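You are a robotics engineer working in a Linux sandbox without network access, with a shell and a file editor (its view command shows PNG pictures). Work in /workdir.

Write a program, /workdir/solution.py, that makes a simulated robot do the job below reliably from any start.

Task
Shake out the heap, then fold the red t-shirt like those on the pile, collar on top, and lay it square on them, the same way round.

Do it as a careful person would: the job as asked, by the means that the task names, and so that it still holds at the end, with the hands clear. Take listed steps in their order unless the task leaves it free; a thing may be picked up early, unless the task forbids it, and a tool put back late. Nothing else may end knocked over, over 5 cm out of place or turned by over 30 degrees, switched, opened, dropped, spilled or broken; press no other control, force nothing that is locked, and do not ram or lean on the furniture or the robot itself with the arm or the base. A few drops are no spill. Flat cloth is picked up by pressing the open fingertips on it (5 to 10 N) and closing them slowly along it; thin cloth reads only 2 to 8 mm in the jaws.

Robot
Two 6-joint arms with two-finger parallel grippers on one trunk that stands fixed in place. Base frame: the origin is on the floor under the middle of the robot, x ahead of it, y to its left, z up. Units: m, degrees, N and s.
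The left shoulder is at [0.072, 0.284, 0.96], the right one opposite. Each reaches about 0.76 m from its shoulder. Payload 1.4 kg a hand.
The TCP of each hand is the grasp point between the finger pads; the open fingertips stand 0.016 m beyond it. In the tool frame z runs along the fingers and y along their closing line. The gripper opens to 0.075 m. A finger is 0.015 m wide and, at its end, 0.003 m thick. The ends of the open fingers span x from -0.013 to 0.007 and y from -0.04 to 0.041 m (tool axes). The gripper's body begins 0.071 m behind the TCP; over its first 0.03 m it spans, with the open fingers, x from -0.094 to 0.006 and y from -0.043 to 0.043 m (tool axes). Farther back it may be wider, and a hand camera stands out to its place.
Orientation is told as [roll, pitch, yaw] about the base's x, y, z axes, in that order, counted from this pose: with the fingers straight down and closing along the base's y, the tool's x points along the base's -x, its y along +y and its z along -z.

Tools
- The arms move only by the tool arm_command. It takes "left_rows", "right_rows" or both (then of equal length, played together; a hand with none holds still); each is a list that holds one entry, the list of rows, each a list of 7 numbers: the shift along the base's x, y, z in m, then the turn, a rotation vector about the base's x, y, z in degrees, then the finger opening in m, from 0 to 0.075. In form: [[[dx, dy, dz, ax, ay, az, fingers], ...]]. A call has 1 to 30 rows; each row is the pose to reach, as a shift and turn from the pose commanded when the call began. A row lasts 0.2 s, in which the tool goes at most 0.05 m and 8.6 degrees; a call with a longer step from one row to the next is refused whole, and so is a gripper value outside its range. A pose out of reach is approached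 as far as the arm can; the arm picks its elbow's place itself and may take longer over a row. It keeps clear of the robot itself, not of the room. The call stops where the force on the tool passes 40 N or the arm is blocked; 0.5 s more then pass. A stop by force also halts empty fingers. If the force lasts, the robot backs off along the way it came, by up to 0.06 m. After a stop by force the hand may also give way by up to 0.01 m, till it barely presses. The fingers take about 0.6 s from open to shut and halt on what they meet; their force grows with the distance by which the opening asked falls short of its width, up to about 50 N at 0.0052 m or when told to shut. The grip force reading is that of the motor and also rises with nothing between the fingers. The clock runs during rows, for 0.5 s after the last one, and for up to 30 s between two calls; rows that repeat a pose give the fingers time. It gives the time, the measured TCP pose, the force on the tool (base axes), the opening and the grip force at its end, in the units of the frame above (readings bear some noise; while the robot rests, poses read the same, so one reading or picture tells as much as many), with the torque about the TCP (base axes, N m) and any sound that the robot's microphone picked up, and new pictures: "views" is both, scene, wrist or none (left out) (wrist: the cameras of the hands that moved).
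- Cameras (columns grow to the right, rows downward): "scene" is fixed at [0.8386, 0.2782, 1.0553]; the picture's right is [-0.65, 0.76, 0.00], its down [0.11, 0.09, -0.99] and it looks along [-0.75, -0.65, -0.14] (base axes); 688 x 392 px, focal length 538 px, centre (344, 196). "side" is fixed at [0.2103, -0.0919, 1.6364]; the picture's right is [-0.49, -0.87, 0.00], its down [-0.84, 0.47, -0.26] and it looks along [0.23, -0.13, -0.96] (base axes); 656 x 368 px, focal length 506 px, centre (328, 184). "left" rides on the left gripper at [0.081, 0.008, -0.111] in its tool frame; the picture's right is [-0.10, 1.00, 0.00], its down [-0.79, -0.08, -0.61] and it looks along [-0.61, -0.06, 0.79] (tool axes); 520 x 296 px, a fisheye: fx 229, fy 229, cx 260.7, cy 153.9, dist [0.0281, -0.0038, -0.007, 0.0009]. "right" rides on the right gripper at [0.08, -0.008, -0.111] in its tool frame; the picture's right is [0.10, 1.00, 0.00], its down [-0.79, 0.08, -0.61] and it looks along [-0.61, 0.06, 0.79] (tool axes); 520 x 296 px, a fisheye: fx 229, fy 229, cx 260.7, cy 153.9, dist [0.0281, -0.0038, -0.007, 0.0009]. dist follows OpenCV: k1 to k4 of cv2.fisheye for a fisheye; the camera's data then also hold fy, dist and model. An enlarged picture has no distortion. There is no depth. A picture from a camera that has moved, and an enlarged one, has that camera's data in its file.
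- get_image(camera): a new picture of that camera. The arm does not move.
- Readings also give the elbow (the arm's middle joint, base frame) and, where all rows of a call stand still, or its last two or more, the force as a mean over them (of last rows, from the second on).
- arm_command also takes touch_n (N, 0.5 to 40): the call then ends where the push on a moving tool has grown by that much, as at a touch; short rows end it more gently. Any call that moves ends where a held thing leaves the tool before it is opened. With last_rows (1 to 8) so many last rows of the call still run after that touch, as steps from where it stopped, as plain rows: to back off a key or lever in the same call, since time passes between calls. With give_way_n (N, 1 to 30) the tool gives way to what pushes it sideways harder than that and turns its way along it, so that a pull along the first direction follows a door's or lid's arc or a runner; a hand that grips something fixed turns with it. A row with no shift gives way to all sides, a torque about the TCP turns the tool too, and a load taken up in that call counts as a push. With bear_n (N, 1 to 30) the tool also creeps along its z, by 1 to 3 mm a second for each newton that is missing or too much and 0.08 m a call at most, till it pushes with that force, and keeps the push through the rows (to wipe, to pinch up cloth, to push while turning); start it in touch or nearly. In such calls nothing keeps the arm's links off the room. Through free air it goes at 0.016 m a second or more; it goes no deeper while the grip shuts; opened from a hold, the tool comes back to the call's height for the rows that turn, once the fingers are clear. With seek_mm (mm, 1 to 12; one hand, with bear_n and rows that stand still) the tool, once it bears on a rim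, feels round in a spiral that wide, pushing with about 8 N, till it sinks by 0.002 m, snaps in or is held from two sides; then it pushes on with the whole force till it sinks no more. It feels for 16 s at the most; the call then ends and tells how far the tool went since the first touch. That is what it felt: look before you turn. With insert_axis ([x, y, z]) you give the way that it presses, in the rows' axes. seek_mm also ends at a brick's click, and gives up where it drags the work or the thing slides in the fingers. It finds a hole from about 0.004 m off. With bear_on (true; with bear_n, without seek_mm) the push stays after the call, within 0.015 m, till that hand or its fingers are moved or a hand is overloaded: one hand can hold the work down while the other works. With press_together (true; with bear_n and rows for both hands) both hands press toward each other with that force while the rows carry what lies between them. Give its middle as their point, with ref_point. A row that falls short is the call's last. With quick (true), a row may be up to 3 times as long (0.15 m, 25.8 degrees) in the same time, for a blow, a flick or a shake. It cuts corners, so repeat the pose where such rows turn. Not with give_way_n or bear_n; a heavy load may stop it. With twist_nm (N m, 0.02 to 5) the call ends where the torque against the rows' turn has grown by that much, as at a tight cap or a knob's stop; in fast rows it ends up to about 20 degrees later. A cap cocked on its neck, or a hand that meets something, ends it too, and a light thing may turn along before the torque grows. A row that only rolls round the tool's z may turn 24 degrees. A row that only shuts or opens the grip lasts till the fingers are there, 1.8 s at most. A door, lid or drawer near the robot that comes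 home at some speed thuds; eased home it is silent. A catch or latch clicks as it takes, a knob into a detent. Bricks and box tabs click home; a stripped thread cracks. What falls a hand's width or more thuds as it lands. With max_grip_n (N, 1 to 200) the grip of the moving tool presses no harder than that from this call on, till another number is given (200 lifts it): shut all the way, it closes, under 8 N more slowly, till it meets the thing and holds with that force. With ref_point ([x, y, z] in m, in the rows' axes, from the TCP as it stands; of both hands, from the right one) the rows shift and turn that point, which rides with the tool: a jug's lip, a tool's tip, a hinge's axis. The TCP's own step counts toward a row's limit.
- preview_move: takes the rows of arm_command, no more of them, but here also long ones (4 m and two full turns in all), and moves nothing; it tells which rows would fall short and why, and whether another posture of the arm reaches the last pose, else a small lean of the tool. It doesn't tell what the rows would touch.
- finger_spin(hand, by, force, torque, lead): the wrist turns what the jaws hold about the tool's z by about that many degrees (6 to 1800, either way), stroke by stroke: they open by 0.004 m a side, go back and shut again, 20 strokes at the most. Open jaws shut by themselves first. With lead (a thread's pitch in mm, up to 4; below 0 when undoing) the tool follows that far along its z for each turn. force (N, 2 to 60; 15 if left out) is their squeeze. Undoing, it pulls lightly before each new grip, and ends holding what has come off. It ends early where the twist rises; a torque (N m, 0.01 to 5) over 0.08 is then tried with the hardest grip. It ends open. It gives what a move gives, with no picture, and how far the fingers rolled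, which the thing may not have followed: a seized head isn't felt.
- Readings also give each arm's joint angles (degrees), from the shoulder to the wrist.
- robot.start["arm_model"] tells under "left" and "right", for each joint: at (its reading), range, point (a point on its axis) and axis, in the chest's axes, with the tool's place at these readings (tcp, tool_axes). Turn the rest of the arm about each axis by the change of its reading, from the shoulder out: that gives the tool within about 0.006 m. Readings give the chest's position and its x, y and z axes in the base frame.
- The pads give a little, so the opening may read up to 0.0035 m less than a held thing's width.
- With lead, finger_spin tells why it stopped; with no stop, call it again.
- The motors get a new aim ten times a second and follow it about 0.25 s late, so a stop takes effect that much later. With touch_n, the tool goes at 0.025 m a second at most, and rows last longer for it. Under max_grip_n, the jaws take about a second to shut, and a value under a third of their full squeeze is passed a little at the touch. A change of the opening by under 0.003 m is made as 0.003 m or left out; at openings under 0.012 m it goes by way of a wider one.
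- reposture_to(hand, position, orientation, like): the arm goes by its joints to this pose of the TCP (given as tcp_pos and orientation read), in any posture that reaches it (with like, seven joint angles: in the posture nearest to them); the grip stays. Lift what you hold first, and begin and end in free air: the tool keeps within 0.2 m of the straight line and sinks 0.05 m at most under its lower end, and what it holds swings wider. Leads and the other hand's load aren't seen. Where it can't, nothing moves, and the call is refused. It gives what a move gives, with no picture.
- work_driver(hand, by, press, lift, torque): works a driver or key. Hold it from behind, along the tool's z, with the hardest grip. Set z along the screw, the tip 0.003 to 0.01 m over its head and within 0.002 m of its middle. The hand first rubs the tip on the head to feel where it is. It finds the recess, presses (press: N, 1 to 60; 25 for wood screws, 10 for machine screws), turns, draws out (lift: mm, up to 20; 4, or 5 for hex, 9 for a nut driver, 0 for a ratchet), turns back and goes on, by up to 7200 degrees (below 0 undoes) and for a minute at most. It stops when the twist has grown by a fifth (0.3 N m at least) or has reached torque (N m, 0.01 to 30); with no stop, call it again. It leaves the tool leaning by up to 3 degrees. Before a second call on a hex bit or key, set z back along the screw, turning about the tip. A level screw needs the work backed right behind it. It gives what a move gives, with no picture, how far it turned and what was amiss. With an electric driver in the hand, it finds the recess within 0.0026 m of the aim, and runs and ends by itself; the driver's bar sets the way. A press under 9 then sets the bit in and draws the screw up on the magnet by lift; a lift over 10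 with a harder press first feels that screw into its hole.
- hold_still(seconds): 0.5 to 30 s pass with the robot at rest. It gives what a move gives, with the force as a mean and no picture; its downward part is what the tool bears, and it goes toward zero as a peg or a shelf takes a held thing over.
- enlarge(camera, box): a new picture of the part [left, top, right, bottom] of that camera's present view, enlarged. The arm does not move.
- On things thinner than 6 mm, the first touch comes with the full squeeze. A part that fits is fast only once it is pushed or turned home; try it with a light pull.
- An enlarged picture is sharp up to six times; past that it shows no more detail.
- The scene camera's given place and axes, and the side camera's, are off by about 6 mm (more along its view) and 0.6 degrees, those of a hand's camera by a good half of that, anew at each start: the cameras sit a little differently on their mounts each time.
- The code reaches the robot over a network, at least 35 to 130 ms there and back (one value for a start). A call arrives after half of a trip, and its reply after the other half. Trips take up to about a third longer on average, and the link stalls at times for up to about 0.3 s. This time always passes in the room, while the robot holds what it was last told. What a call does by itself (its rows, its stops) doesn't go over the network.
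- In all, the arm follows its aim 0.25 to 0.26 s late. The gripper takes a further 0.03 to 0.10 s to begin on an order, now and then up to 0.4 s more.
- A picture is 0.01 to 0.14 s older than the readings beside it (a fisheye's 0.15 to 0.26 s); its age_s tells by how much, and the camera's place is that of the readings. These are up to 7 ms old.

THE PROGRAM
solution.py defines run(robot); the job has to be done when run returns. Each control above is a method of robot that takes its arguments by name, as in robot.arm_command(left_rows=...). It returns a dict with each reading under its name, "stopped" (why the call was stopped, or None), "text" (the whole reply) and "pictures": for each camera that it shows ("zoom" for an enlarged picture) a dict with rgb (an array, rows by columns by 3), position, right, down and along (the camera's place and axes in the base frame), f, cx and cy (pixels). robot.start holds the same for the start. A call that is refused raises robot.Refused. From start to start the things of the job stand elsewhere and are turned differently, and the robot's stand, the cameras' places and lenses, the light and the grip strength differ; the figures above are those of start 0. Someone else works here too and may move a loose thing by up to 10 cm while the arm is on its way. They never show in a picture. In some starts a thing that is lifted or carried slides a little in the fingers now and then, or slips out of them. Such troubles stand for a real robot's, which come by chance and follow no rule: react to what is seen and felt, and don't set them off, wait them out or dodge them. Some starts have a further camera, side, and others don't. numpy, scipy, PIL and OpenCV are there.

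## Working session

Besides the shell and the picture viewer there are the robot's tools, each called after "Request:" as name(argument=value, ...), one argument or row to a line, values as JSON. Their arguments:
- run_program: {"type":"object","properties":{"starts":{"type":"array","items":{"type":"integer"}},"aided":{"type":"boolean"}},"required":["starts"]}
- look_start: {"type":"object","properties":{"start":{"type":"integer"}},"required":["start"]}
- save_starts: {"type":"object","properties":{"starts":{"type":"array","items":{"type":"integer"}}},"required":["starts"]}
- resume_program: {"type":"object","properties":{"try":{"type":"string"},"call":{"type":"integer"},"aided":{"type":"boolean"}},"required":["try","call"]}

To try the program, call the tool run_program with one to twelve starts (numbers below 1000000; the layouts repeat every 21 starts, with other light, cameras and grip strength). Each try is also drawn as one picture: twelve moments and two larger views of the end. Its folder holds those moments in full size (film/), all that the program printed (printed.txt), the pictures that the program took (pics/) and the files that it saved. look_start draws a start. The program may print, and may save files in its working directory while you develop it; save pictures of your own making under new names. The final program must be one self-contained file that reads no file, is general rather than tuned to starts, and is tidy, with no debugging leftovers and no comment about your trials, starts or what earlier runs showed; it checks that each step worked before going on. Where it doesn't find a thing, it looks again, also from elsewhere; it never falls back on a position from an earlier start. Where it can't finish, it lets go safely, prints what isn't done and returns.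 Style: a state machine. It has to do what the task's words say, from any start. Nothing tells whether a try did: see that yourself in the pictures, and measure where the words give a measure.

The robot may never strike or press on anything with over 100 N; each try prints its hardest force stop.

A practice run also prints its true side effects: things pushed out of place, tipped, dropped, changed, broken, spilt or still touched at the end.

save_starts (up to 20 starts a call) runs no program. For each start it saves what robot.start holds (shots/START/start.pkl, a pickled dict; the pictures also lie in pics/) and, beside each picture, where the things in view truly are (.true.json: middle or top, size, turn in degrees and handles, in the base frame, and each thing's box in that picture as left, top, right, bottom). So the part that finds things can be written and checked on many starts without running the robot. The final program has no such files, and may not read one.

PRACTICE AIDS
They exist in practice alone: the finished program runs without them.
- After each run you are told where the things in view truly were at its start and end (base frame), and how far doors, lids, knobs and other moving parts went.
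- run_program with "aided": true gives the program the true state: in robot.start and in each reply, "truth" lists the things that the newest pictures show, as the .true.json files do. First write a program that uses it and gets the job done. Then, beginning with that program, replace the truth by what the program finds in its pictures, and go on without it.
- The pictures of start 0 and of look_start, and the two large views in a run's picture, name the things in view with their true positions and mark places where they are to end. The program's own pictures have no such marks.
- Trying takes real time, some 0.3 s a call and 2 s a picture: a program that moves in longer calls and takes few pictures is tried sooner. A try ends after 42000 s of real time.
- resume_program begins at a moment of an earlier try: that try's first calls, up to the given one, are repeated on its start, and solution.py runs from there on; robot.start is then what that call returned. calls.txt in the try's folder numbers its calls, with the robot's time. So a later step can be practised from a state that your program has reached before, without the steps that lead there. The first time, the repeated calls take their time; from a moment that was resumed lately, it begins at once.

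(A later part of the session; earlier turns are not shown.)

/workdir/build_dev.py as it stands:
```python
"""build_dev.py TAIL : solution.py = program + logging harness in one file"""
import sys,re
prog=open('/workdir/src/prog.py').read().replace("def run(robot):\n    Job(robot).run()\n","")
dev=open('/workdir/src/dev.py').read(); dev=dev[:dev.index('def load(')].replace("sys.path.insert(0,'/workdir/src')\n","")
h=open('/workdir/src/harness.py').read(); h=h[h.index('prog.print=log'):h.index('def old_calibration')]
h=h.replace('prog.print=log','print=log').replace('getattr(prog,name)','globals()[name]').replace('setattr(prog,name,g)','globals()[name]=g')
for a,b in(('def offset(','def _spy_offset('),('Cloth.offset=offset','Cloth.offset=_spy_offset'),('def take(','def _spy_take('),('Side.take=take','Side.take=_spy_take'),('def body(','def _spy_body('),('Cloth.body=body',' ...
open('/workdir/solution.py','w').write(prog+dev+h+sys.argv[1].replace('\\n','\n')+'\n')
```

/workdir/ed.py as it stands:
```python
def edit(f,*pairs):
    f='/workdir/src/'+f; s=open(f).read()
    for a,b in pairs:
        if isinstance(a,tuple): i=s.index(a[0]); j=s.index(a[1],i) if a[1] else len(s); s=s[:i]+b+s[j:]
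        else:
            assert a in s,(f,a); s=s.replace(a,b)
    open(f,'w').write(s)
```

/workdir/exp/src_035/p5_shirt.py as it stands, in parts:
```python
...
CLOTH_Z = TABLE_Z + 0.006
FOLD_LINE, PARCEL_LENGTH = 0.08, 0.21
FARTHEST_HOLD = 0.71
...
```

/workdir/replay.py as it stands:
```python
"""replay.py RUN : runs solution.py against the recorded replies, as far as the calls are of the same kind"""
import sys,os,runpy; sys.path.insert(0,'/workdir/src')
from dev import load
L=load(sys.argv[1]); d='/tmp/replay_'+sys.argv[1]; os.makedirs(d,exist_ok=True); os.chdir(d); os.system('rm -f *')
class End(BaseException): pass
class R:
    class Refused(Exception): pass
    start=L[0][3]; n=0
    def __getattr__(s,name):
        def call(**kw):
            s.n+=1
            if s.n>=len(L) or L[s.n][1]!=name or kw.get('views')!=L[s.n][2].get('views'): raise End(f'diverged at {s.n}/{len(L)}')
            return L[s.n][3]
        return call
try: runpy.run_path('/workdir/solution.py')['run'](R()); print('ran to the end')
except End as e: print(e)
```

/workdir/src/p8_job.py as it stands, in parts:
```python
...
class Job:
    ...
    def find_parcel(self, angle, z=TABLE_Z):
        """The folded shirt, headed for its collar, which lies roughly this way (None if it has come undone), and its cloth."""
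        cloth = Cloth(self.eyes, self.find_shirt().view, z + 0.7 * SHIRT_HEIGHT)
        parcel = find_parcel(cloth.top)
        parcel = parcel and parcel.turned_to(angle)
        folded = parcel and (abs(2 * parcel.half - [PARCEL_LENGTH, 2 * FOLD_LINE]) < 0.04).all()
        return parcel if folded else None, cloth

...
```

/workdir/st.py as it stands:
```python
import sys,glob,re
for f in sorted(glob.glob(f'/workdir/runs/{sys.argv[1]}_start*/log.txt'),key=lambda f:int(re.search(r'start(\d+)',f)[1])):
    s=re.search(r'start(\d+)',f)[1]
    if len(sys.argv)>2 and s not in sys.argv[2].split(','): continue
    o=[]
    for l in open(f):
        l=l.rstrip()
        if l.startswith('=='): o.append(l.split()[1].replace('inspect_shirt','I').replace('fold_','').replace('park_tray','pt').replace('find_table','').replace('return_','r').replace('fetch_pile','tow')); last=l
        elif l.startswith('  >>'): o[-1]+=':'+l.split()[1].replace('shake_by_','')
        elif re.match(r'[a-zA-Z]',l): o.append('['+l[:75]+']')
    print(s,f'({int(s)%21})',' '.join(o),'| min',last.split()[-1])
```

```bash
cd /workdir && cat src/p3_cam.py | sed -n 1,280p; tail -30 /tmp/replay_034_start138/log.txt; echo; tail -12 /tmp/replay_034_start127/log.txt; cat /tmp/r3.py
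```

```text
# ----------------------------------------------------------------- cameras

# Typical patterns of the joints' errors (degrees): they turn a hand much and shift it little.
ERROR_PATTERNS = np.vstack([[[-0.46, 1.43, -1.5, 2.4, 0.1, 0], [0.4, 0.1, 0, 0, 1.2, 0], [0, 0, 0, 0, 0, 2.3]], 0.4 * np.eye(6)])


class View:
    """A picture with its camera, which may be turned about the fingertips and shifted to correct it."""

    def __init__(self, picture, hand, reply):
        self.picture, self.rgb, self.hand, self.reply = picture, picture['rgb'], hand, reply
        self.pivot, self.joints = read_pose(reply, hand)[0], np.delete(reply[hand + '_joint angles'], 2)
        self.clear = clear_of_hand(picture, reply[hand + '_gripper_width'])
        self.correct(np.zeros(3))

    def correct(self, turn, shift=0.):
        c, R = self.picture, from_rotvec(turn)
        self.turn, self.shift = turn, shift
        self.position = self.pivot + R @ (c['position'] - self.pivot) + shift
        self.axes = R @ np.array([c['right'], c['down'], c['along']]).T
        return self

    def _distort(self, angle):
        k, a = self.picture['dist'], angle * angle
        return 1 + a * (k[0] + a * (k[1] + a * (k[2] + a * k[3])))

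    def project(self, points):
        c = self.picture
        x, y, z = np.moveaxis((np.asarray(points, float) - self.position) @ self.axes, -1, 0)
        if 'dist' in c:
            r = np.hypot(x, y) + 1e-12
            angle = np.arctan2(r, z)
            scale = angle * self._distort(np.minimum(angle, 1.4)) / r
        else:
            scale = 1 / np.maximum(z, 1e-6)
        return np.stack([c['cx'] + c['f'] * scale * x, c['cy'] + c.get('fy', c['f']) * scale * y], -1)

    def rays(self, pixels):
        c = self.picture
        x = (pixels[..., 0] - c['cx']) / c['f']
        y = (pixels[..., 1] - c['cy']) / c.get('fy', c['f'])
        z = np.ones_like(x)
        if 'dist' in c:
            angle = r = np.hypot(x, y) + 1e-12
            for _ in range(6):
                angle = r / self._distort(angle)
            z = r / np.tan(angle)
        return unit(np.stack([x, y, z], -1)) @ self.axes.T

    def on_plane(self, pixels, z):
        d = self.rays(np.asarray(pixels, float))
        return self.position + d * ((z - self.position[2]) / d[..., 2])[..., None]


def sample(image, pixels, order=1):
    return map_coordinates(image, pixels.reshape(-1, 2).T[::-1], order=order).reshape(pixels.shape[:-1])


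def clear_of_hand(picture, opening):
    """Mask of the pixels that neither the gripper nor the lens's rim covers."""
    mask = np.zeros(picture['rgb'].shape[:2], np.uint8)
    if 'dist' not in picture:
        return mask + 1
    cv2.circle(mask, (260, 154), 250, 1, -1)
    mask[:2] = mask[-2:] = 0
    for s in (-1, 1):
        finger = np.array([(-14, 108), (14, 108), (100, 215), (100, 296), (-14, 296)], float)
        finger[:, 0] = 260 + s * (finger[:, 0] + 760 * opening)
        cv2.fillPoly(mask, [finger.astype(np.int32)], 0)
    mask[212:, 130:395] = 0
    return mask


def table_colour(view):
    """The table top's colour as this camera shows it."""
    pixels = view.project(at_height(np.mgrid[0.42:0.8:0.02, -0.9:0.28:0.02].reshape(2, -1).T, TABLE_Z))
    pixels = pixels[sample(view.clear, pixels, 0) > 0].astype(int)
    colours = view.rgb[pixels[:, 1], pixels[:, 0]].astype(float)
    return np.median(colours[colours[:, 2] >= np.median(colours[:, 2])], 0) if len(colours) > 30 else None


class TableEdges:
    """The table's near edge (0) and left edge (1) as one hand-camera view shows them."""

    INWARD = np.array([[1., 0, 0], [0, -1, 0]])

    def __init__(self, view, white):
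        self.view = view
        rgb = cv2.GaussianBlur(view.rgb.astype(np.float32), (0, 0), 0.9) / white
        light = rgb.mean(2)
        likeness = light - 1.5 * (rgb.max(2) - rgb.min(2))
        self.likeness = np.minimum(likeness / np.percentile(likeness[view.clear > 0], 85), 1.2)
        self.on_table = np.clip((self.likeness - 0.5) / 0.15, 0, 1) * view.clear
        self.rays = [np.zeros((0, 3))] * 2

    def _line(self, edge, offset, span, slope, count):
        """Pixels along an edge and the pixel directions that lead onto the table."""
        along = np.linspace(*span, count)
        across = np.asarray(offset)[..., None] + np.asarray(slope)[..., None] * (along - np.mean(span))
        along = np.broadcast_to(along, across.shape)
        points = at_height(np.stack([along, across] if edge else [across, along], -1), TABLE_Z)
        pixels = self.view.project(points)
        normal = unit(np.gradient(pixels, axis=-2))[..., ::-1] * [1, -1]
        inward = self.view.project(points + 0.003 * self.INWARD[edge]) - pixels
        return pixels, normal * np.sign((normal * inward).sum(-1, keepdims=True))

    def search(self, edge, limits, span, most_slope):
        """Find the edge among the lines within these limits; returns its offset, or None."""
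        offset, slope = np.meshgrid(np.arange(*limits, 0.003), np.arange(-most_slope, most_slope, 0.008))
        pixels, inward = self._line(edge, offset, span, slope, 50)
        inner, outer = pixels + 2.5 * inward, pixels - 2.5 * inward
        step = np.clip(sample(self.likeness, inner) - sample(self.likeness, outer), 0, 0.25)
        weight = sample(self.on_table, inner) * sample(self.on_table, pixels + 10 * inward)
        strength = (step * weight * sample(self.view.clear, outer, 0)).mean(-1)
        best = np.unravel_index(strength.argmax(), strength.shape)
        if strength[best] > 0.035:
            self._trace(edge, *self._line(edge, offset[best], span, slope[best], 100))
            return offset[best]

    def _trace(self, edge, pixels, inward):
        """Keep the rays through the steepest steps close to a line."""
        s = np.arange(-4.5, 4.51, 0.5)
        across = pixels[:, None] + s[:, None] * inward[:, None]
        profile = sample(self.likeness, across)
        step = profile[:, 4:] - profile[:, :-4]
        rows, best = np.arange(len(step)), step.argmax(1).clip(1, step.shape[1] - 2)
        a, b, c = (step[rows, best + i] for i in (-1, 0, 1))
        found = pixels + (s[2:-2][best] + 0.25 * (a - c) / np.minimum(a - 2 * b + c, -1e-6))[:, None] * inward
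        good = (b > 0.06) & (b >= a) & (b >= c) & (sample(self.view.clear, across, 0).min(1) > 0)
        self.rays[edge] = self.view.rays(found[good & (sample(self.on_table, across[:, -1]) > 0.5)]) @ self.view.axes

    def misfit(self, corner):
        """How far, in pixels, the traced edges lie off those through the table's corner.

        From in front of the table, the lower edge of its top may have been traced instead of the upper one.
        """
        def off(edge, z):
            normal = unit(np.cross(at_height(corner, z) - self.view.position, np.cross(self.INWARD[edge], UP)))
            return self.rays[edge] @ self.view.axes.T @ normal * self.view.picture['f']

        upper, lower = off(0, TABLE_Z), off(0, TABLE_Z - TABLE_THICKNESS * (self.view.position[0] < corner[0]))
        return np.r_[np.where(abs(upper) < abs(lower), upper, lower), off(1, TABLE_Z)]


def robust_fit(misfits, priors, start):
    """Least squares that lets go of outliers among the misfits (pixels)."""
    x = np.array(start, float)
    for scale in (4., 0.7):
        def errors(y):
            m = misfits(y)
            return np.r_[0.5 * np.sign(m) * np.sqrt(np.log1p((m / scale) ** 2)), priors(y)]
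        x = least_squares(errors, x, max_nfev=30).x
    misfits(x)
    return x


class Eyes:
    """Takes hand-camera pictures and corrects their cameras by the table's edges."""

    def __init__(self, robot):
        self.robot = robot
        self.joint_errors = {h: np.zeros(6) for h in HANDS}
        self.weights = np.zeros(2 * len(ERROR_PATTERNS))
        self.white, self.corner, self.seen = {}, None, []

    def view(self, reply, hand):
        view = View(reply['pictures'][hand], hand, reply)
        return view.correct(*misplacement(hand, view.joints, self.joint_errors[hand]))

    def calibrate(self, reply):
        """Add this reply's pictures to those that fix the table's near left corner and the joints' errors."""
        for hand in HANDS:
            if hand in reply['pictures']:
                view = self.view(reply, hand)
                white = self.white.get(hand, table_colour(view))
                if white is not None:
                    self.white[hand] = white
                    self.seen.append(TableEdges(view, white))
                    self._find_edges(self.seen[-1], 0.05)
        if self.corner is None:
            return False

        first_own = 2 + len(self.weights)

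        def misfits(x):
            self.weights = x[2:first_own]
            self.joint_errors.update(zip(HANDS, self.weights.reshape(2, -1) @ ERROR_PATTERNS))
            for edges, own in zip(self.seen, x[first_own:].reshape(-1, 6)):
                view = edges.view
                turn, shift = misplacement(view.hand, view.joints, self.joint_errors[view.hand])
                view.correct(turn + 0.5 * own[:3], shift + 0.0025 * own[3:])
            return np.concatenate([edges.misfit(self.corner + x[:2] / 1000) for edges in self.seen])

        x = robust_fit(misfits, lambda x: x[2:], np.r_[0, 0, self.weights, np.zeros(6 * len(self.seen))])
        self.corner = self.corner + x[:2] / 1000
        return True

    def _find_edges(self, edges, doubt):
        y = edges.view.position[1]
        half = 1.6 * (edges.view.position[2] - TABLE_Z)
        span = max(y - half, -0.95), min(y + half, 0.28)
        if self.corner is None:
            near = edges.search(0, (0.12, 0.55), span, 0.16)
            left = near and edges.search(1, (0.15, 0.6), (near + 0.04, near + 0.45), 0.16)
            self.corner = np.array([near, left]) if left else None
        else:
            near, left = self.corner
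            doubt_left = doubt * (1 + 2 * abs(left - y))
            edges.search(0, (near - doubt, near + doubt), span, 3 * doubt)
            edges.search(1, (left - doubt_left, left + doubt_left), (near + 0.02, near + min(half, 0.55)), 3 * doubt)

    def survey(self, reply, hand):
        """A view from afar, set right by the table's edges in it."""
        view = self.view(reply, hand)
        edges, turn, shift = TableEdges(view, self.white[hand]), view.turn, view.shift
        self._find_edges(edges, 0.03)

        def misfits(x):
            view.correct(turn + x[:3], shift + x[3:] / 1000)
            return edges.misfit(self.corner)

        robust_fit(misfits, lambda x: x / [0.8, 0.8, 0.8, 3, 3, 3], np.zeros(6))
        return view

    def enlarged(self, view, points):
        """A sharper picture of these points from the camera that took the view."""
        pixels = view.project(points)
        size = view.rgb.shape[1::-1]
        low = np.clip(pixels.min(0), 0, np.subtract(size, 24))
        high = np.clip(pixels.max(0), low + 24, size)
        picture = self.robot.enlarge(camera=view.hand, box=[int(v) for v in (*low, *high)])['pictures']['zoom']
        return View(picture, view.hand, view.reply).correct(view.turn, view.shift)

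    def top(self, view, z, box=None, cell=0.002):
        near, left = self.corner
        return TopView(view, self.white[view.hand], z, box or (near - 0.08, near + 0.78, left - 1.38, left + 0.04), cell)


class TopView:
    """A picture redrawn as a map of the plane at height z: rows run along x, columns along y."""

    def __init__(self, view, white, z, box, cell):
        self.view, self.z, self.cell, self.origin = view, z, cell, np.array([box[0], box[2]])
        self.points = np.moveaxis(np.mgrid[box[0]:box[1]:cell, box[2]:box[3]:cell], 0, -1)
        pixels = view.project(at_height(self.points, z)).astype(np.float32)
        self.rgb = (cv2.remap(view.rgb, pixels, None, cv2.INTER_CUBIC) + 3.) / (white + 3)
        self.clear = cv2.remap(view.clear, pixels, None, cv2.INTER_NEAREST) > 0
        r, g, b = np.moveaxis(np.log(cv2.GaussianBlur(self.rgb, (0, 0), 1.)), -1, 0)
        self.hue, self.chroma = np.degrees(np.arctan2(g - b, r - g)), np.hypot(g - b, r - g)

    def coloured(self, hues, chroma):
        mask = (self.hue > hues[0]) & (self.hue < hues[1]) & (self.chroma > chroma) & (self.rgb.max(2) > 0.15)
        return cv2.morphologyEx((mask & self.clear).astype(np.uint8), cv2.MORPH_OPEN, np.ones((3, 3), np.uint8))

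    def outline(self, mask):
        """The outline of the largest patch, as points on the table, and its area."""
        contours = cv2.findContours(mask, cv2.RETR_EXTERNAL, cv2.CHAIN_APPROX_NONE)[0]
        if not contours:
            return np.zeros((0, 2)), 0.
        contour = max(contours, key=cv2.contourArea)
        return self.origin + contour[:, 0, ::-1] * self.cell, cv2.contourArea(contour) * self.cell ** 2

    def in_sight(self, points):
        """Which of the points lie well within what the camera sees."""
        return self.value(cv2.erode(self.clear.astype(np.uint8), np.ones((5, 5))), points, 0) > 0

    def value(self, image, points, order=1):
        return sample(image, ((points - self.origin) / self.cell)[..., ::-1], order)
    find_pile . . -> Box([ 0.43  -0.223 88.916] [0.175 0.207])
    plan_slide Box([ 0.43  -0.223 -1.084] [0.209 0.172]) [ 0.435 -0.215  0.   ] [0.025 0.02  8.   ] . . -> None
== stack call 66 t 243 min 0
#67 t245.1 0s | r [ 0.331 -0.021  1.348] F[-1 -1 -3] w0.0 g44 
     truth red [0.486, 0.032, 0.753] [[0.403, 0.049, 0.772], [0.406, 0.014, 0.753], [0.453, 0.054, 0.749], [0.493, 0.015, 0.762]] [0.368, 0.019, 0.742] 0.27 0.781
    find_cloth . . -> area 0.039 len 0.238 hem 0.00
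    find_parcel <<run_path>.TopView object at 0x7fbf9edcb7f0> -> Box([0.473 0.024 7.939] [0.217 0.173])
  > lay_on_pile . . Box([   0.473    0.024 -172.061] [0.217 0.173]) Box([ 0.43  -0.223 -1.084] [0.209 0.172])
#68 t249.8 0s | l [0.546 0.114 0.812] F[-3  2  1] w54.6 g0 | r [ 0.569 -0.028  0.824] F[-7 -3  0] w55.2 g0 
     truth red [0.486, 0.032, 0.753] [[0.403, 0.049, 0.772], [0.406, 0.014, 0.753], [0.453, 0.054, 0.749], [0.493, 0.015, 0.762]] [0.368, 0.019, 0.742] 0.27 0.781
     truth folded yellow [0.439, -0.217, 0.771] -92.0 0
     truth folded blue t [0.437, -0.229, 0.75] -95.0 0
     truth cardboard fla [0.737, -0.362, 0.767] -178.0 0
    offset left [0.554 0.098 0.748] [0.001 0.001]
    offset right [ 0.575 -0.03   0.748] [ 0.001 -0.   ]
#69 t252.2 0s | l [0.554 0.112 0.759] F[0 0 3] w54.6 g0 | r [ 0.583 -0.023  0.771] F[-7 -3  3] w55.4 g0 
#70 t269.3 0s | l [0.547 0.111 0.769] F[-3  0 -1] w7.3 g15 | r [ 0.576 -0.022  0.783] F[10  4 -2] w7.0 g16 
#71 t276.1 0s | l [ 0.376 -0.14   0.88 ] F[ 2 -3  0] w6.8 g13 | r [ 0.364 -0.293  0.885] F[ 1 -1 -1] w6.8 g16 
#72 t279.8 0s | l [0.309 0.002 0.944] F[ 2 -3  1] w29.7 g0 | r [ 0.3   -0.316  0.902] F[ 1 -1 -1] w29.9 g0 
== check_stack call 72 t 280 min 0
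#73 t283.4 0s | l [0.373 0.36  1.207] F[ 0 -1 -1] w0.0 g44 | r [ 0.42  -0.166  1.351] F[ 0 -1  1] w0.0 g44 
     truth red [0.413, -0.208, 0.796] [[0.479, -0.137, 0.792], [0.461, -0.297, 0.791], [0.476, -0.206, 0.789], [0.439, -0.205, 0.787]] [0.536, -0.212, 0.783] 0.31 0.825
    find_cloth . . -> area 0.051 len 0.256 hem 0.32
    find_parcel <<run_path>.TopView object at 0x7fbf9edcb7f0> -> Box([ 0.421 -0.218 90.911] [0.201 0.221])
    neckline . . Frame([ 0.54  -0.225 -1.084]) 0.796 0.060 -> (9.362597, 0.012)
== take_off call 74 t 283 min 0
#75 t285.5 0s | r [ 0.42  -0.166  1.351] F[2 0 1] w0.0 g44 
     truth red [0.413, -0.208, 0.796] [[0.479, -0.137, 0.792], [0.461, -0.297, 0.791], [0.476, -0.206, 0.789], [0.439, -0.205, 0.787]] [0.536, -0.212, 0.783] 0.31 0.825
    find_cloth . . -> area 0.050 len 0.256 hem 0.31
  >> move_to_middle .

    find_cloth . . -> area 0.069 len 0.426 hem 0.00
    body Frame([0.303 0.    2.432]) half 0.083 neck [ 0.41  -0.018] sleeves [0.084, 0.092] 
    widths 1 [0.085, 0.089, 0.093, 0.095, 0.095, 0.095]
    widths -1 [0.081, 0.081, 0.077, 0.079, 0.077, 0.077]
  > fold_hem_to_collar . . Frame([0.303 0.    0.061]) 0.245
#47 t174.8 0s | l [0.31  0.074 0.807] F[-2  1  1] w45.2 g0 | r [ 0.319 -0.071  0.807] F[-2 -2  1] w45.2 g0 
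     truth red [0.529, 0.006, 0.748] [[0.304, -0.026, 0.763], [0.32, 0.015, 0.757], [0.623, 0.013, 0.758], [0.617, 0.043, 0.768]] [0.722, -0.002, 0.742] 0.48 0.777
    offset left [0.315 0.066 0.742] [ 0.004 -0.   ]
    offset right [ 0.318 -0.062  0.742] [0.002 0.   ]
#48 t177.4 0s | l [0.324 0.066 0.76 ] F[-2  2  8] w45.2 g0 | r [ 0.332 -0.062  0.763] F[-3 -2  8] w45.2 g0 
#49 t184.9 0s | l [0.317 0.071 0.769] F[ 3 -2 -3] w6.1 g7 | r [ 0.322 -0.068  0.769] F[ 1  1 -2] w5.5 g10 
#50 t190.8 0s | l [0.528 0.152 0.891] F[ 7 -1  0] w29.9 g0 | r [ 0.525 -0.152  0.892] F[ 5  2 -1] w30.4 g0 
"""r3.py RUN:N,... : the stack as check_stack sees it"""
import sys,os; sys.path.insert(0,'/workdir')
from tops import *
ims=[]
for spec in sys.argv[1].split(','):
    run,s=spec.split(':'); R=f'{run}_start{s}'; txt=open(f'/workdir/runs/{R}/log.txt').read().split('\n'); n=0; st=''; todo=[]; pile=None; fresh=False
    for l in txt:
        if l.startswith('#'): n=int(l[1:].split()[0])
        if l.startswith('=='): st=l.split()[1]
        if '> lay_on_pile' in l and st=='stack': a=[float(x) for x in re.findall(r'-?\d+\.?\d*',l.split('Box')[-1])]; pile=Box(*a[:3],np.array(a[3:])/2); fresh=True
        if 'find_parcel' in l and st=='check_stack' and fresh: todo.append((n,pile)); fresh=False
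    L=load(R)
    for (call,pile),(n,E,v) in zip(todo,surveys(R,[c for c,_ in todo]) if todo else ()):
        c=Cloth(E,v,PILE_TOP+.014); P=find_parcel(c.top); x,y=pile.origin
        top=E.top(v,c.top.z,(x-.16,x+.16,y-.14,y+.14),.0009); im=picture(top)
        cv2.polylines(im,[px(top,pile.corners())],True,(255,0,0),1)
        T={t['name'][:10]:t for t in L[n][3].get('truth',[])}; red=T.get('red t-shir'); o=''
        if red: cv2.circle(im,tuple(px(top,red['neck'])),3,(0,255,255),-1); o=f"true neck {pile.local(red['neck'])} top {red['top_z']}"
        z=L[n+1] if n+1<len(L) and L[n+1][1]=='enlarge' else None
        E.enlarged=(lambda v,p:View(z[3]['pictures']['zoom'],v.hand,v.reply).correct(v.turn,v.shift)) if z else lambda v,p:v
        o+=' zoom %d neckline %.1f v %.3f'%(bool(z),*neckline(E,v,pile.moved([pile.half[0]+.005,0]),PILE_TOP+.014,.05))
        if P:
            P=P.turned_to(pile.angle); cv2.polylines(im,[px(top,P.corners())],True,(0,255,0),1)
            print(s,'size',2*P.half,'off',pile.local(P.origin),'turn %.0f'%(P.angle-pile.angle),'corners %.3f'%abs(pile.local(P.corners())-pile.local(pile.corners())).max(),'out %.3f'%outside(pile.corners(),c.outline).max(),o)
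        else: print(s,'no box',o)
        cv2.putText(im,f"{s} #{n}",(2,11),0,.4,(255,0,0),1); ims.append(im)
sheet(ims,int(sys.argv[2]) if len(sys.argv)>2 else 5)
```

```bash
cd /workdir && python3 - <<'E'
from ed import edit
edit('p5_shirt.py',("FOLD_LINE, PARCEL_LENGTH = 0.08, 0.21","FOLD_LINE, PARCEL_SIZE = 0.08, (0.215, 0.175)"))
edit('p8_job.py',("[PARCEL_LENGTH, 2 * FOLD_LINE]","PARCEL_SIZE"))
E
grep -n PARCEL_LENGTH src/p*_*.py; python3 build.py; python3 build_dev.py 'def run(robot):\n    go(robot,minutes=160)'; python3 replay.py 034_start138; tail -5 /tmp/replay_034_start138/log.txt | cut -c1-200; python3 replay.py 034_start146; python3 smoke.py 034_start138 | tail -3; rm -rf exp/src_036; cp -r src exp/src_036; df -h /workdir | tail -1
```

```text
diverged at 97/98
== return_tray call 95 t 358 min 0
#96 t362.1 0s | r [ 0.311 -0.004  1.353] F[ 0 -1 -1] w0.0 g43  stops so far: 1, the hardest at 40 N
     truth red [0.436, -0.681, 0.795] [[0.466, -0.586, 0.787], [0.516, -0.742, 0.791], [0.493, -0.654, 0.789], [0.458, -0.667, 0.787]] [0.551, -0.634, 0.783] 0.32 0.818
    find_tray . . -> Box([ 0.488  0.105 68.255] [0.254 0.197])
== finish call 96 t 362 min 0
diverged at 72/128
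return_pile 90 -> return_tray   
return_tray 91 -> return_tray   
return_tray 95 -> finish   
/dev/vda        252G  5.4G   76G   7% /
Traceback (most recent call last):
  File "/workdir/smoke.py", line 30, in <module>
    try: r=getattr(job,st)(); r=r and r.__name__
           ~~~~~~~~~~~~~~~^^
  File "/workdir/src/prog.py", line 1797, in finish
    stack = self.find('pile', find_stack, self.pile.origin)[0].turned_to(self.pile.angle)
            ~~~~~~~~~^^^^^^^^^^^^^^^^^^^^^^^^^^^^^^^^^^^^^^
  File "/workdir/src/prog.py", line 1500, in find
    view = self.look(place)
  File "/workdir/smoke.py", line 24, in look
    def look(point): return E.survey(L[views.pop(0) if len(views)>1 else views[0]][3],'right')
                                                                         ~~~~~^^^
IndexError: list index out of range
```

```bash
cd /workdir && grep -v truth /tmp/replay_034_start146/log.txt | tail -12 | cut -c1-200; grep -n -A6 "^#7[0-3] " runs/034_start146/log.txt | grep -v truth | cut -c1-160 | head -20
```

```text
    find_cloth . . -> area 0.075 len 0.434 hem 0.00
    body Frame([ 0.319 -0.01  -0.041]) half 0.088 neck [ 0.416 -0.005] sleeves [0.089, 0.097] 
    widths 1 [0.088, 0.091, 0.093, 0.093, 0.092, 0.091]
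    widths -1 [0.085, 0.09, 0.091, 0.091, 0.092, 0.093]
  > fold_hem_to_collar . . Frame([ 0.319 -0.01  -0.618]) 0.301
#68 t244.4 0s | l [0.33  0.069 0.804] F[-1  2  0] w45.5 g0 | r [ 0.332 -0.082  0.807] F[-1 -1  2] w44.4 g0 
    offset left [0.333 0.055 0.742] [-0.004  0.   ]
    offset right [ 0.331 -0.075  0.742] [-0.002 -0.   ]
#69 t246.9 0s | l [0.332 0.065 0.752] F[0 1 4] w45.5 g0 | r [ 0.339 -0.075  0.761] F[-2 -2  7] w44.4 g0 
#70 t254.7 0s | l [0.329 0.066 0.765] F[ 1  0 -2] w4.9 g10 | r [ 0.332 -0.079  0.77 ] F[ 2  1 -2] w4.2 g9 
#71 t261.3 0s | l [0.549 0.118 0.874] F[ 6 -2  0] w29.7 g0 | r [ 0.544 -0.139  0.883] F[6 1 0] w29.7 g0 
== turn_round call 71 t 261 min 0
161:#70 t254.7 240s | l [0.329 0.066 0.765] F[ 1  0 -2] w4.9 g10 | r [ 0.332 -0.079  0.77 ] F[ 2  1 -2] w4.2 g9 
162:#71 t261.3 198s | l [0.549 0.118 0.874] F[ 6 -2  0] w29.7 g0 | r [ 0.544 -0.139  0.883] F[6 1 0] w29.7 g0 
163:#72 t262.0 2s | l [0.524 0.144 0.893] F[ 6 -1  1] w29.7 g0 | r [ 0.517 -0.164  0.895] F[6 1 1] w29.7 g0 
164-== turn_round call 72 t 262 min 84
165:#73 t265.6 8s | l [0.375 0.355 1.203] F[ 0 -1 -3] w0.0 g40 | r [ 0.367 -0.055  1.341] F[ 1 -1 -2] w0.0 g40 
167-    find_cloth . . -> area 0.038 len 0.220 hem 0.00
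168-    find_parcel <prog.TopView object at 0x7fa367f03c50> -> Box([ 0.522 -0.003  3.137] [0.207 0.179])
169-  > swing_round . . Box([ 0.522 -0.003  3.137] [0.207 0.179]) 0.300
170-#74 t272.4 16s | r [ 0.439 -0.072  0.82 ] F[0 0 1] w50.4 g0 
```

Request:
run_program(
  starts=[168,170,172,175,176,177,178,179,181,182,184,186],
)

```text
start 168: the program ran to its end; ended at 466 s after 132 calls; force stops 0; side effects: none; picture: runs/036_start168/film.png
truly, at the start (base frame, m): red t-shirt middle [0.406, -0.313, 0.774], its own corners (two of the hem, then the upper outer ends) [[0.34, -0.314, 0.742], [0.387, -0.317, 0.742], [0.435, -0.407, 0.741], [0.357, -0.24, 0.741]], the middle of its top edge [0.479, -0.313, 0.747], 19% lying open; cardboard flat middle [0.591, 0.096, 0.767], turned -113.0 degrees
truly, at the end (base frame, m): red t-shirt middle [0.453, -0.658, 0.796], its own corners (two of the hem, then the upper outer ends) [[0.442, -0.565, 0.742], [0.518, -0.742, 0.793], [0.527, -0.723, 0.789], [0.488, -0.639, 0.783]], the middle of its top edge [0.592, -0.648, 0.783], 32% lying open

start 170: the program ran to its end; ended at 739 s after 226 calls; force stops 0; side effects: kids pile was pushed out of place; picture: runs/036_start170/film.png
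truly, at the start (base frame, m): red t-shirt middle [0.344, -0.377, 0.774], its own corners (two of the hem, then the upper outer ends) [[0.41, -0.376, 0.742], [0.363, -0.373, 0.742], [0.315, -0.283, 0.741], [0.393, -0.45, 0.741]], the middle of its top edge [0.271, -0.377, 0.747], 19% lying open; cardboard flat middle [0.493, 0.007, 0.767], turned -101.0 degrees
truly, at the end (base frame, m): red t-shirt middle [0.582, 0.041, 0.748], its own corners (two of the hem, then the upper outer ends) [[0.614, -0.191, 0.742], [0.536, -0.136, 0.742], [0.496, 0.179, 0.742], [0.437, 0.052, 0.746]], the middle of its top edge [0.626, 0.23, 0.753], 60% lying open; cardboard flat middle [0.79, -0.355, 0.767], turned -175.0 degrees

start 172: the program ran to its end; ended at 560 s after 164 calls; force stops 0; side effects: none; picture: runs/036_start172/film.png
truly, at the start (base frame, m): red t-shirt middle [0.456, -0.313, 0.774], its own corners (two of the hem, then the upper outer ends) [[0.39, -0.314, 0.742], [0.437, -0.317, 0.742], [0.485, -0.407, 0.741], [0.407, -0.24, 0.741]], the middle of its top edge [0.529, -0.313, 0.747], 19% lying open
truly, at the end (base frame, m): red t-shirt middle [0.563, -0.789, 0.797], its own corners (two of the hem, then the upper outer ends) [[0.591, -0.699, 0.783], [0.667, -0.843, 0.791], [0.605, -0.802, 0.789], [0.57, -0.731, 0.806]], the middle of its top edge [0.673, -0.735, 0.783], 30% lying open

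start 175: the program ran to its end; ended at 467 s after 131 calls; force stops 0; side effects: none; picture: runs/036_start175/film.png
truly, at the start (base frame, m): red t-shirt middle [0.306, -0.363, 0.774], its own corners (two of the hem, then the upper outer ends) [[0.24, -0.364, 0.742], [0.287, -0.367, 0.742], [0.335, -0.457, 0.741], [0.257, -0.29, 0.741]], the middle of its top edge [0.379, -0.363, 0.747], 19% lying open; cardboard flat middle [0.421, 0.017, 0.767], turned -108.0 degrees
truly, at the end (base frame, m): red t-shirt middle [0.441, -0.743, 0.797], its own corners (two of the hem, then the upper outer ends) [[0.495, -0.684, 0.785], [0.462, -0.815, 0.785], [0.489, -0.823, 0.797], [0.5, -0.729, 0.782]], the middle of its top edge [0.575, -0.765, 0.783], 30% lying open

start 176: the program ran to its end; ended at 642 s after 193 calls; force stops 0; side effects: none; picture: runs/036_start176/film.png
truly, at the start (base frame, m): red t-shirt middle [0.294, -0.327, 0.774], its own corners (two of the hem, then the upper outer ends) [[0.36, -0.326, 0.742], [0.313, -0.323, 0.742], [0.265, -0.233, 0.741], [0.343, -0.4, 0.741]], the middle of its top edge [0.221, -0.327, 0.747], 19% lying open; cardboard flat middle [0.456, 0.084, 0.767], turned -67.0 degrees; folded yellow t-shirt middle [0.401, -0.653, 0.771], turned -110.0 degrees; folded blue t-shirt middle [0.396, -0.657, 0.75], turned -112.0 degrees
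truly, at the end (base frame, m): red t-shirt middle [0.487, 0.043, 0.748], its own corners (two of the hem, then the upper outer ends) [[0.3, -0.16, 0.755], [0.27, 0.109, 0.742], [0.595, 0.18, 0.742], [0.584, -0.024, 0.745]], the middle of its top edge [0.626, 0.099, 0.742], 71% lying open

start 177: the program ran to its end; ended at 349 s after 96 calls; force stops 0; side effects: none; picture: runs/036_start177/film.png
truly, at the start (base frame, m): red t-shirt middle [0.344, -0.327, 0.774], its own corners (two of the hem, then the upper outer ends) [[0.41, -0.326, 0.742], [0.363, -0.323, 0.742], [0.315, -0.233, 0.741], [0.393, -0.4, 0.741]], the middle of its top edge [0.271, -0.327, 0.747], 19% lying open; cardboard flat middle [0.526, 0.038, 0.767], turned -81.0 degrees
truly, at the end (base frame, m): red t-shirt middle [0.618, -0.675, 0.798], its own corners (two of the hem, then the upper outer ends) [[0.66, -0.585, 0.742], [0.679, -0.742, 0.786], [0.661, -0.75, 0.791], [0.657, -0.71, 0.786]], the middle of its top edge [0.738, -0.699, 0.783], 28% lying open

start 178: the program ran to its end; ended at 415 s after 111 calls; force stops 0; side effects: none; picture: runs/036_start178/film.png
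truly, at the start (base frame, m): red t-shirt middle [0.444, -0.327, 0.774], its own corners (two of the hem, then the upper outer ends) [[0.51, -0.326, 0.742], [0.463, -0.323, 0.742], [0.415, -0.233, 0.741], [0.493, -0.4, 0.741]], the middle of its top edge [0.371, -0.327, 0.747], 19% lying open
truly, at the end (base frame, m): red t-shirt middle [0.536, -0.807, 0.794], its own corners (two of the hem, then the upper outer ends) [[0.616, -0.744, 0.79], [0.598, -0.906, 0.764], [0.578, -0.88, 0.788], [0.561, -0.786, 0.786]], the middle of its top edge [0.669, -0.799, 0.781], 31% lying open

start 179: the program ran to its end; ended at 566 s after 160 calls; force stops 1, the hardest at 40 N; side effects: none; picture: runs/036_start179/film.png
truly, at the start (base frame, m): red t-shirt middle [0.406, -0.313, 0.774], its own corners (two of the hem, then the upper outer ends) [[0.34, -0.314, 0.742], [0.387, -0.317, 0.742], [0.435, -0.407, 0.741], [0.357, -0.241, 0.741]], the middle of its top edge [0.479, -0.313, 0.747], 19% lying open; cardboard flat middle [0.533, 0.119, 0.767], turned -116.0 degrees
truly, at the end (base frame, m): red t-shirt middle [0.656, -0.712, 0.794], its own corners (two of the hem, then the upper outer ends) [[0.692, -0.597, 0.75], [0.742, -0.804, 0.785], [0.737, -0.752, 0.783], [0.698, -0.695, 0.787]], the middle of its top edge [0.776, -0.667, 0.784], 31% lying open

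start 181: the program ran to its end; ended at 567 s after 164 calls; force stops 0; side effects: none; picture: runs/036_start181/film.png
truly, at the start (base frame, m): red t-shirt middle [0.356, -0.263, 0.774], its own corners (two of the hem, then the upper outer ends) [[0.29, -0.264, 0.742], [0.337, -0.267, 0.742], [0.385, -0.357, 0.741], [0.307, -0.191, 0.741]], the middle of its top edge [0.429, -0.263, 0.747], 19% lying open; cardboard flat middle [0.487, 0.104, 0.767], turned -97.0 degrees; folded yellow t-shirt middle [0.571, -0.627, 0.771], turned -69.0 degrees
truly, at the end (base frame, m): red t-shirt middle [0.56, -0.651, 0.796], its own corners (two of the hem, then the upper outer ends) [[0.591, -0.527, 0.758], [0.66, -0.657, 0.786], [0.629, -0.68, 0.807], [0.576, -0.604, 0.793]], the middle of its top edge [0.672, -0.612, 0.783], 28% lying open

start 182: the program ran to its end; ended at 349 s after 98 calls; force stops 0; side effects: none; picture: runs/036_start182/film.png
truly, at the start (base frame, m): red t-shirt middle [0.294, -0.377, 0.774], its own corners (two of the hem, then the upper outer ends) [[0.36, -0.376, 0.742], [0.313, -0.373, 0.742], [0.265, -0.283, 0.741], [0.343, -0.45, 0.741]], the middle of its top edge [0.221, -0.377, 0.747], 19% lying open; cardboard flat middle [0.484, -0.007, 0.767], turned -91.0 degrees
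truly, at the end (base frame, m): red t-shirt middle [0.431, -0.716, 0.797], its own corners (two of the hem, then the upper outer ends) [[0.488, -0.611, 0.753], [0.448, -0.794, 0.786], [0.45, -0.783, 0.801], [0.48, -0.718, 0.782]], the middle of its top edge [0.564, -0.755, 0.783], 32% lying open

start 184: the program ran to its end; ended at 426 s after 120 calls; force stops 0; side effects: none; picture: runs/036_start184/film.png
truly, at the start (base frame, m): red t-shirt middle [0.356, -0.313, 0.774], its own corners (two of the hem, then the upper outer ends) [[0.29, -0.314, 0.742], [0.337, -0.317, 0.742], [0.385, -0.407, 0.741], [0.307, -0.241, 0.741]], the middle of its top edge [0.429, -0.313, 0.747], 19% lying open; cardboard flat middle [0.535, 0.071, 0.767], turned -106.0 degrees
truly, at the end (base frame, m): red t-shirt middle [0.593, -0.826, 0.797], its own corners (two of the hem, then the upper outer ends) [[0.544, -0.697, 0.742], [0.686, -0.847, 0.785], [0.655, -0.861, 0.808], [0.611, -0.772, 0.787]], the middle of its top edge [0.708, -0.771, 0.783], 31% lying open

start 186: the program ran to its end; ended at 611 s after 189 calls; force stops 0; side effects: none; picture: runs/036_start186/film.png
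truly, at the start (base frame, m): red t-shirt middle [0.506, -0.263, 0.774], its own corners (two of the hem, then the upper outer ends) [[0.44, -0.264, 0.742], [0.487, -0.267, 0.742], [0.535, -0.357, 0.741], [0.457, -0.19, 0.741]], the middle of its top edge [0.579, -0.263, 0.747], 19% lying open
truly, at the end (base frame, m): red t-shirt middle [0.61, -0.003, 0.744], its own corners (two of the hem, then the upper outer ends) [[0.385, -0.156, 0.726], [0.388, 0.148, 0.744], [0.713, 0.176, 0.741], [0.74, -0.191, 0.757]], the middle of its top edge [0.808, -0.002, 0.742], 90% lying open
```

```bash
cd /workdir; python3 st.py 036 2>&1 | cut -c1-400
```

```text
168 (0)  pt pt I:ends I:hem I:turn_over I:ends I:ends I left right in_half in_half turn_round check_turn tow tow tow stack check_stack rpile rpile rpile rpile rtray rtray finish [The shirt lies folded on the pile.] | min 118
170 (2)  pt pt I:ends I:hem I left right in_half turn_round check_turn tow tow tow tow stack check_stack take_off:move_to_middle take_off [starting over: the shirt did not lie square on the pile] rpile rpile rpile rpile rpile I:ends [inspect_shirt: left hand out of reach, approached as far as the arm can: ro] I:ends [inspect_shirt: left hand out of reach, approached as far as the arm can: ro] I:en
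172 (4)  pt pt pt I:ends I:hem I:turn_over I:ends I:hem I:hem I:ends I:hem I left right in_half turn_round check_turn tow tow tow stack check_stack rpile rpile rpile rpile rtray rtray rtray finish [The shirt lies folded on the pile.] | min 135
175 (7)  pt pt I:ends [inspect_shirt: left hand out of reach, approached as far as the arm can: ro] I:ends I:hem I:turn_over I:ends I:hem I left right in_half turn_round check_turn tow tow tow stack check_stack rpile rpile rpile rpile rtray rtray finish [The shirt lies folded on the pile.] | min 118
176 (8)  pt pt I:ends I:hem I left right in_half turn_round check_turn tow tow tow stack check_stack take_off:move_to_middle take_off [starting over: the shirt did not lie square on the pile] rpile rpile rpile rpile I:ends I:hem I:ends I:ends [inspect_shirt: right hand out of reach, approached as far as the arm can: r] I:ends I:ends I:ends I:ends I:hem I:turn_over I | min 163
177 (9)  pt pt I:ends I:hem I left right in_half turn_round check_turn tow tow tow tow stack check_stack rpile rpile rpile rpile rtray rtray finish [The shirt lies folded on the pile.] | min 87
178 (10)  pt pt pt I:ends I:hem I left right in_half turn_round check_turn tow tow tow tow stack check_stack rpile rpile rpile rpile rpile rtray rtray rtray finish [The shirt lies folded on the pile.] | min 97
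179 (11)  pt pt I:ends I:hem I:turn_over I:ends I:hem I:ends I:hem I left right in_half turn_round check_turn tow tow tow tow stack check_stack rpile [return_pile: stopped in row 8 (right hand): the force on the tool passed it] rpile rpile rpile rpile rpile rtray rtray finish [The shirt lies folded on the pile.] | min 140
181 (13)  pt pt I:ends I:hem I:turn_over I:ends I:ends I:ends I:hem I left right in_half turn_round check_turn tow tow tow stack check_stack rpile rpile rpile rpile rtray rtray rtray rtray rtray rtray finish [Not done: the tray is not back in its place] | min 124
182 (14)  pt pt I:ends I:hem I left right in_half turn_round check_turn tow tow tow stack check_stack rpile rpile rpile rpile rtray rtray finish [The shirt lies folded on the pile.] | min 87
184 (16)  pt pt I:ends I:hem I:turn_over I:ends I left right in_half turn_round check_turn tow tow tow tow stack check_stack rpile rpile rpile rpile rtray rtray finish [Not done: the shirt does not lie square on the pile] | min 109
186 (18)  pt pt pt I:ends I:hem I:ends I:hem I:ends I:hem I:ends I:hem I:ends I:hem I:ends:move_to_middle I:ends I:ends I:hem I:turn_over I:ends I:hem I:ends I:hem I | min 163
```

```bash
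cd /workdir && python3 /tmp/r3.py 036:168,036:170,036:172,036:175,036:176,036:177,036:178,036:179,036:181,036:182,036:184,036:186 4
```

```text
168 size [0.228 0.204] off [0.   0.01] turn 2 corners 0.029 out 0.029  zoom 1 neckline 5.3 v 0.014
170 size [0.219 0.217] off [-0.002 -0.009] turn 1 corners 0.033 out 0.032  zoom 1 neckline 5.0 v -0.008
172 size [0.213 0.197] off [0.002 0.006] turn 3 corners 0.029 out 0.028  zoom 1 neckline 9.7 v 0.022
175 size [0.224 0.192] off [-0.012  0.02 ] turn 2 corners 0.034 out 0.041  zoom 1 neckline 9.4 v 0.028
176 no box  zoom 1 neckline 3.3 v -0.010
177 size [0.212 0.184] off [-0.007  0.011] turn 7 corners 0.028 out 0.027  zoom 1 neckline 8.4 v 0.012
178 size [0.219 0.201] off [ 0.011 -0.005] turn 5 corners 0.032 out 0.033  zoom 1 neckline 7.1 v 0.010
179 size [0.211 0.211] off [-0.009  0.002] turn 3 corners 0.029 out 0.039  zoom 1 neckline 7.8 v 0.016
181 size [0.206 0.189] off [-0.008  0.01 ] turn 3 corners 0.026 out 0.028  zoom 1 neckline 6.3 v -0.002
182 size [0.228 0.195] off [-0.007  0.   ] turn -3 corners 0.025 out 0.026  zoom 1 neckline 8.3 v -0.008
184 size [0.208 0.206] off [-0.006 -0.003] turn -2 corners 0.029 out 0.031  zoom 1 neckline 8.3 v -0.016
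```

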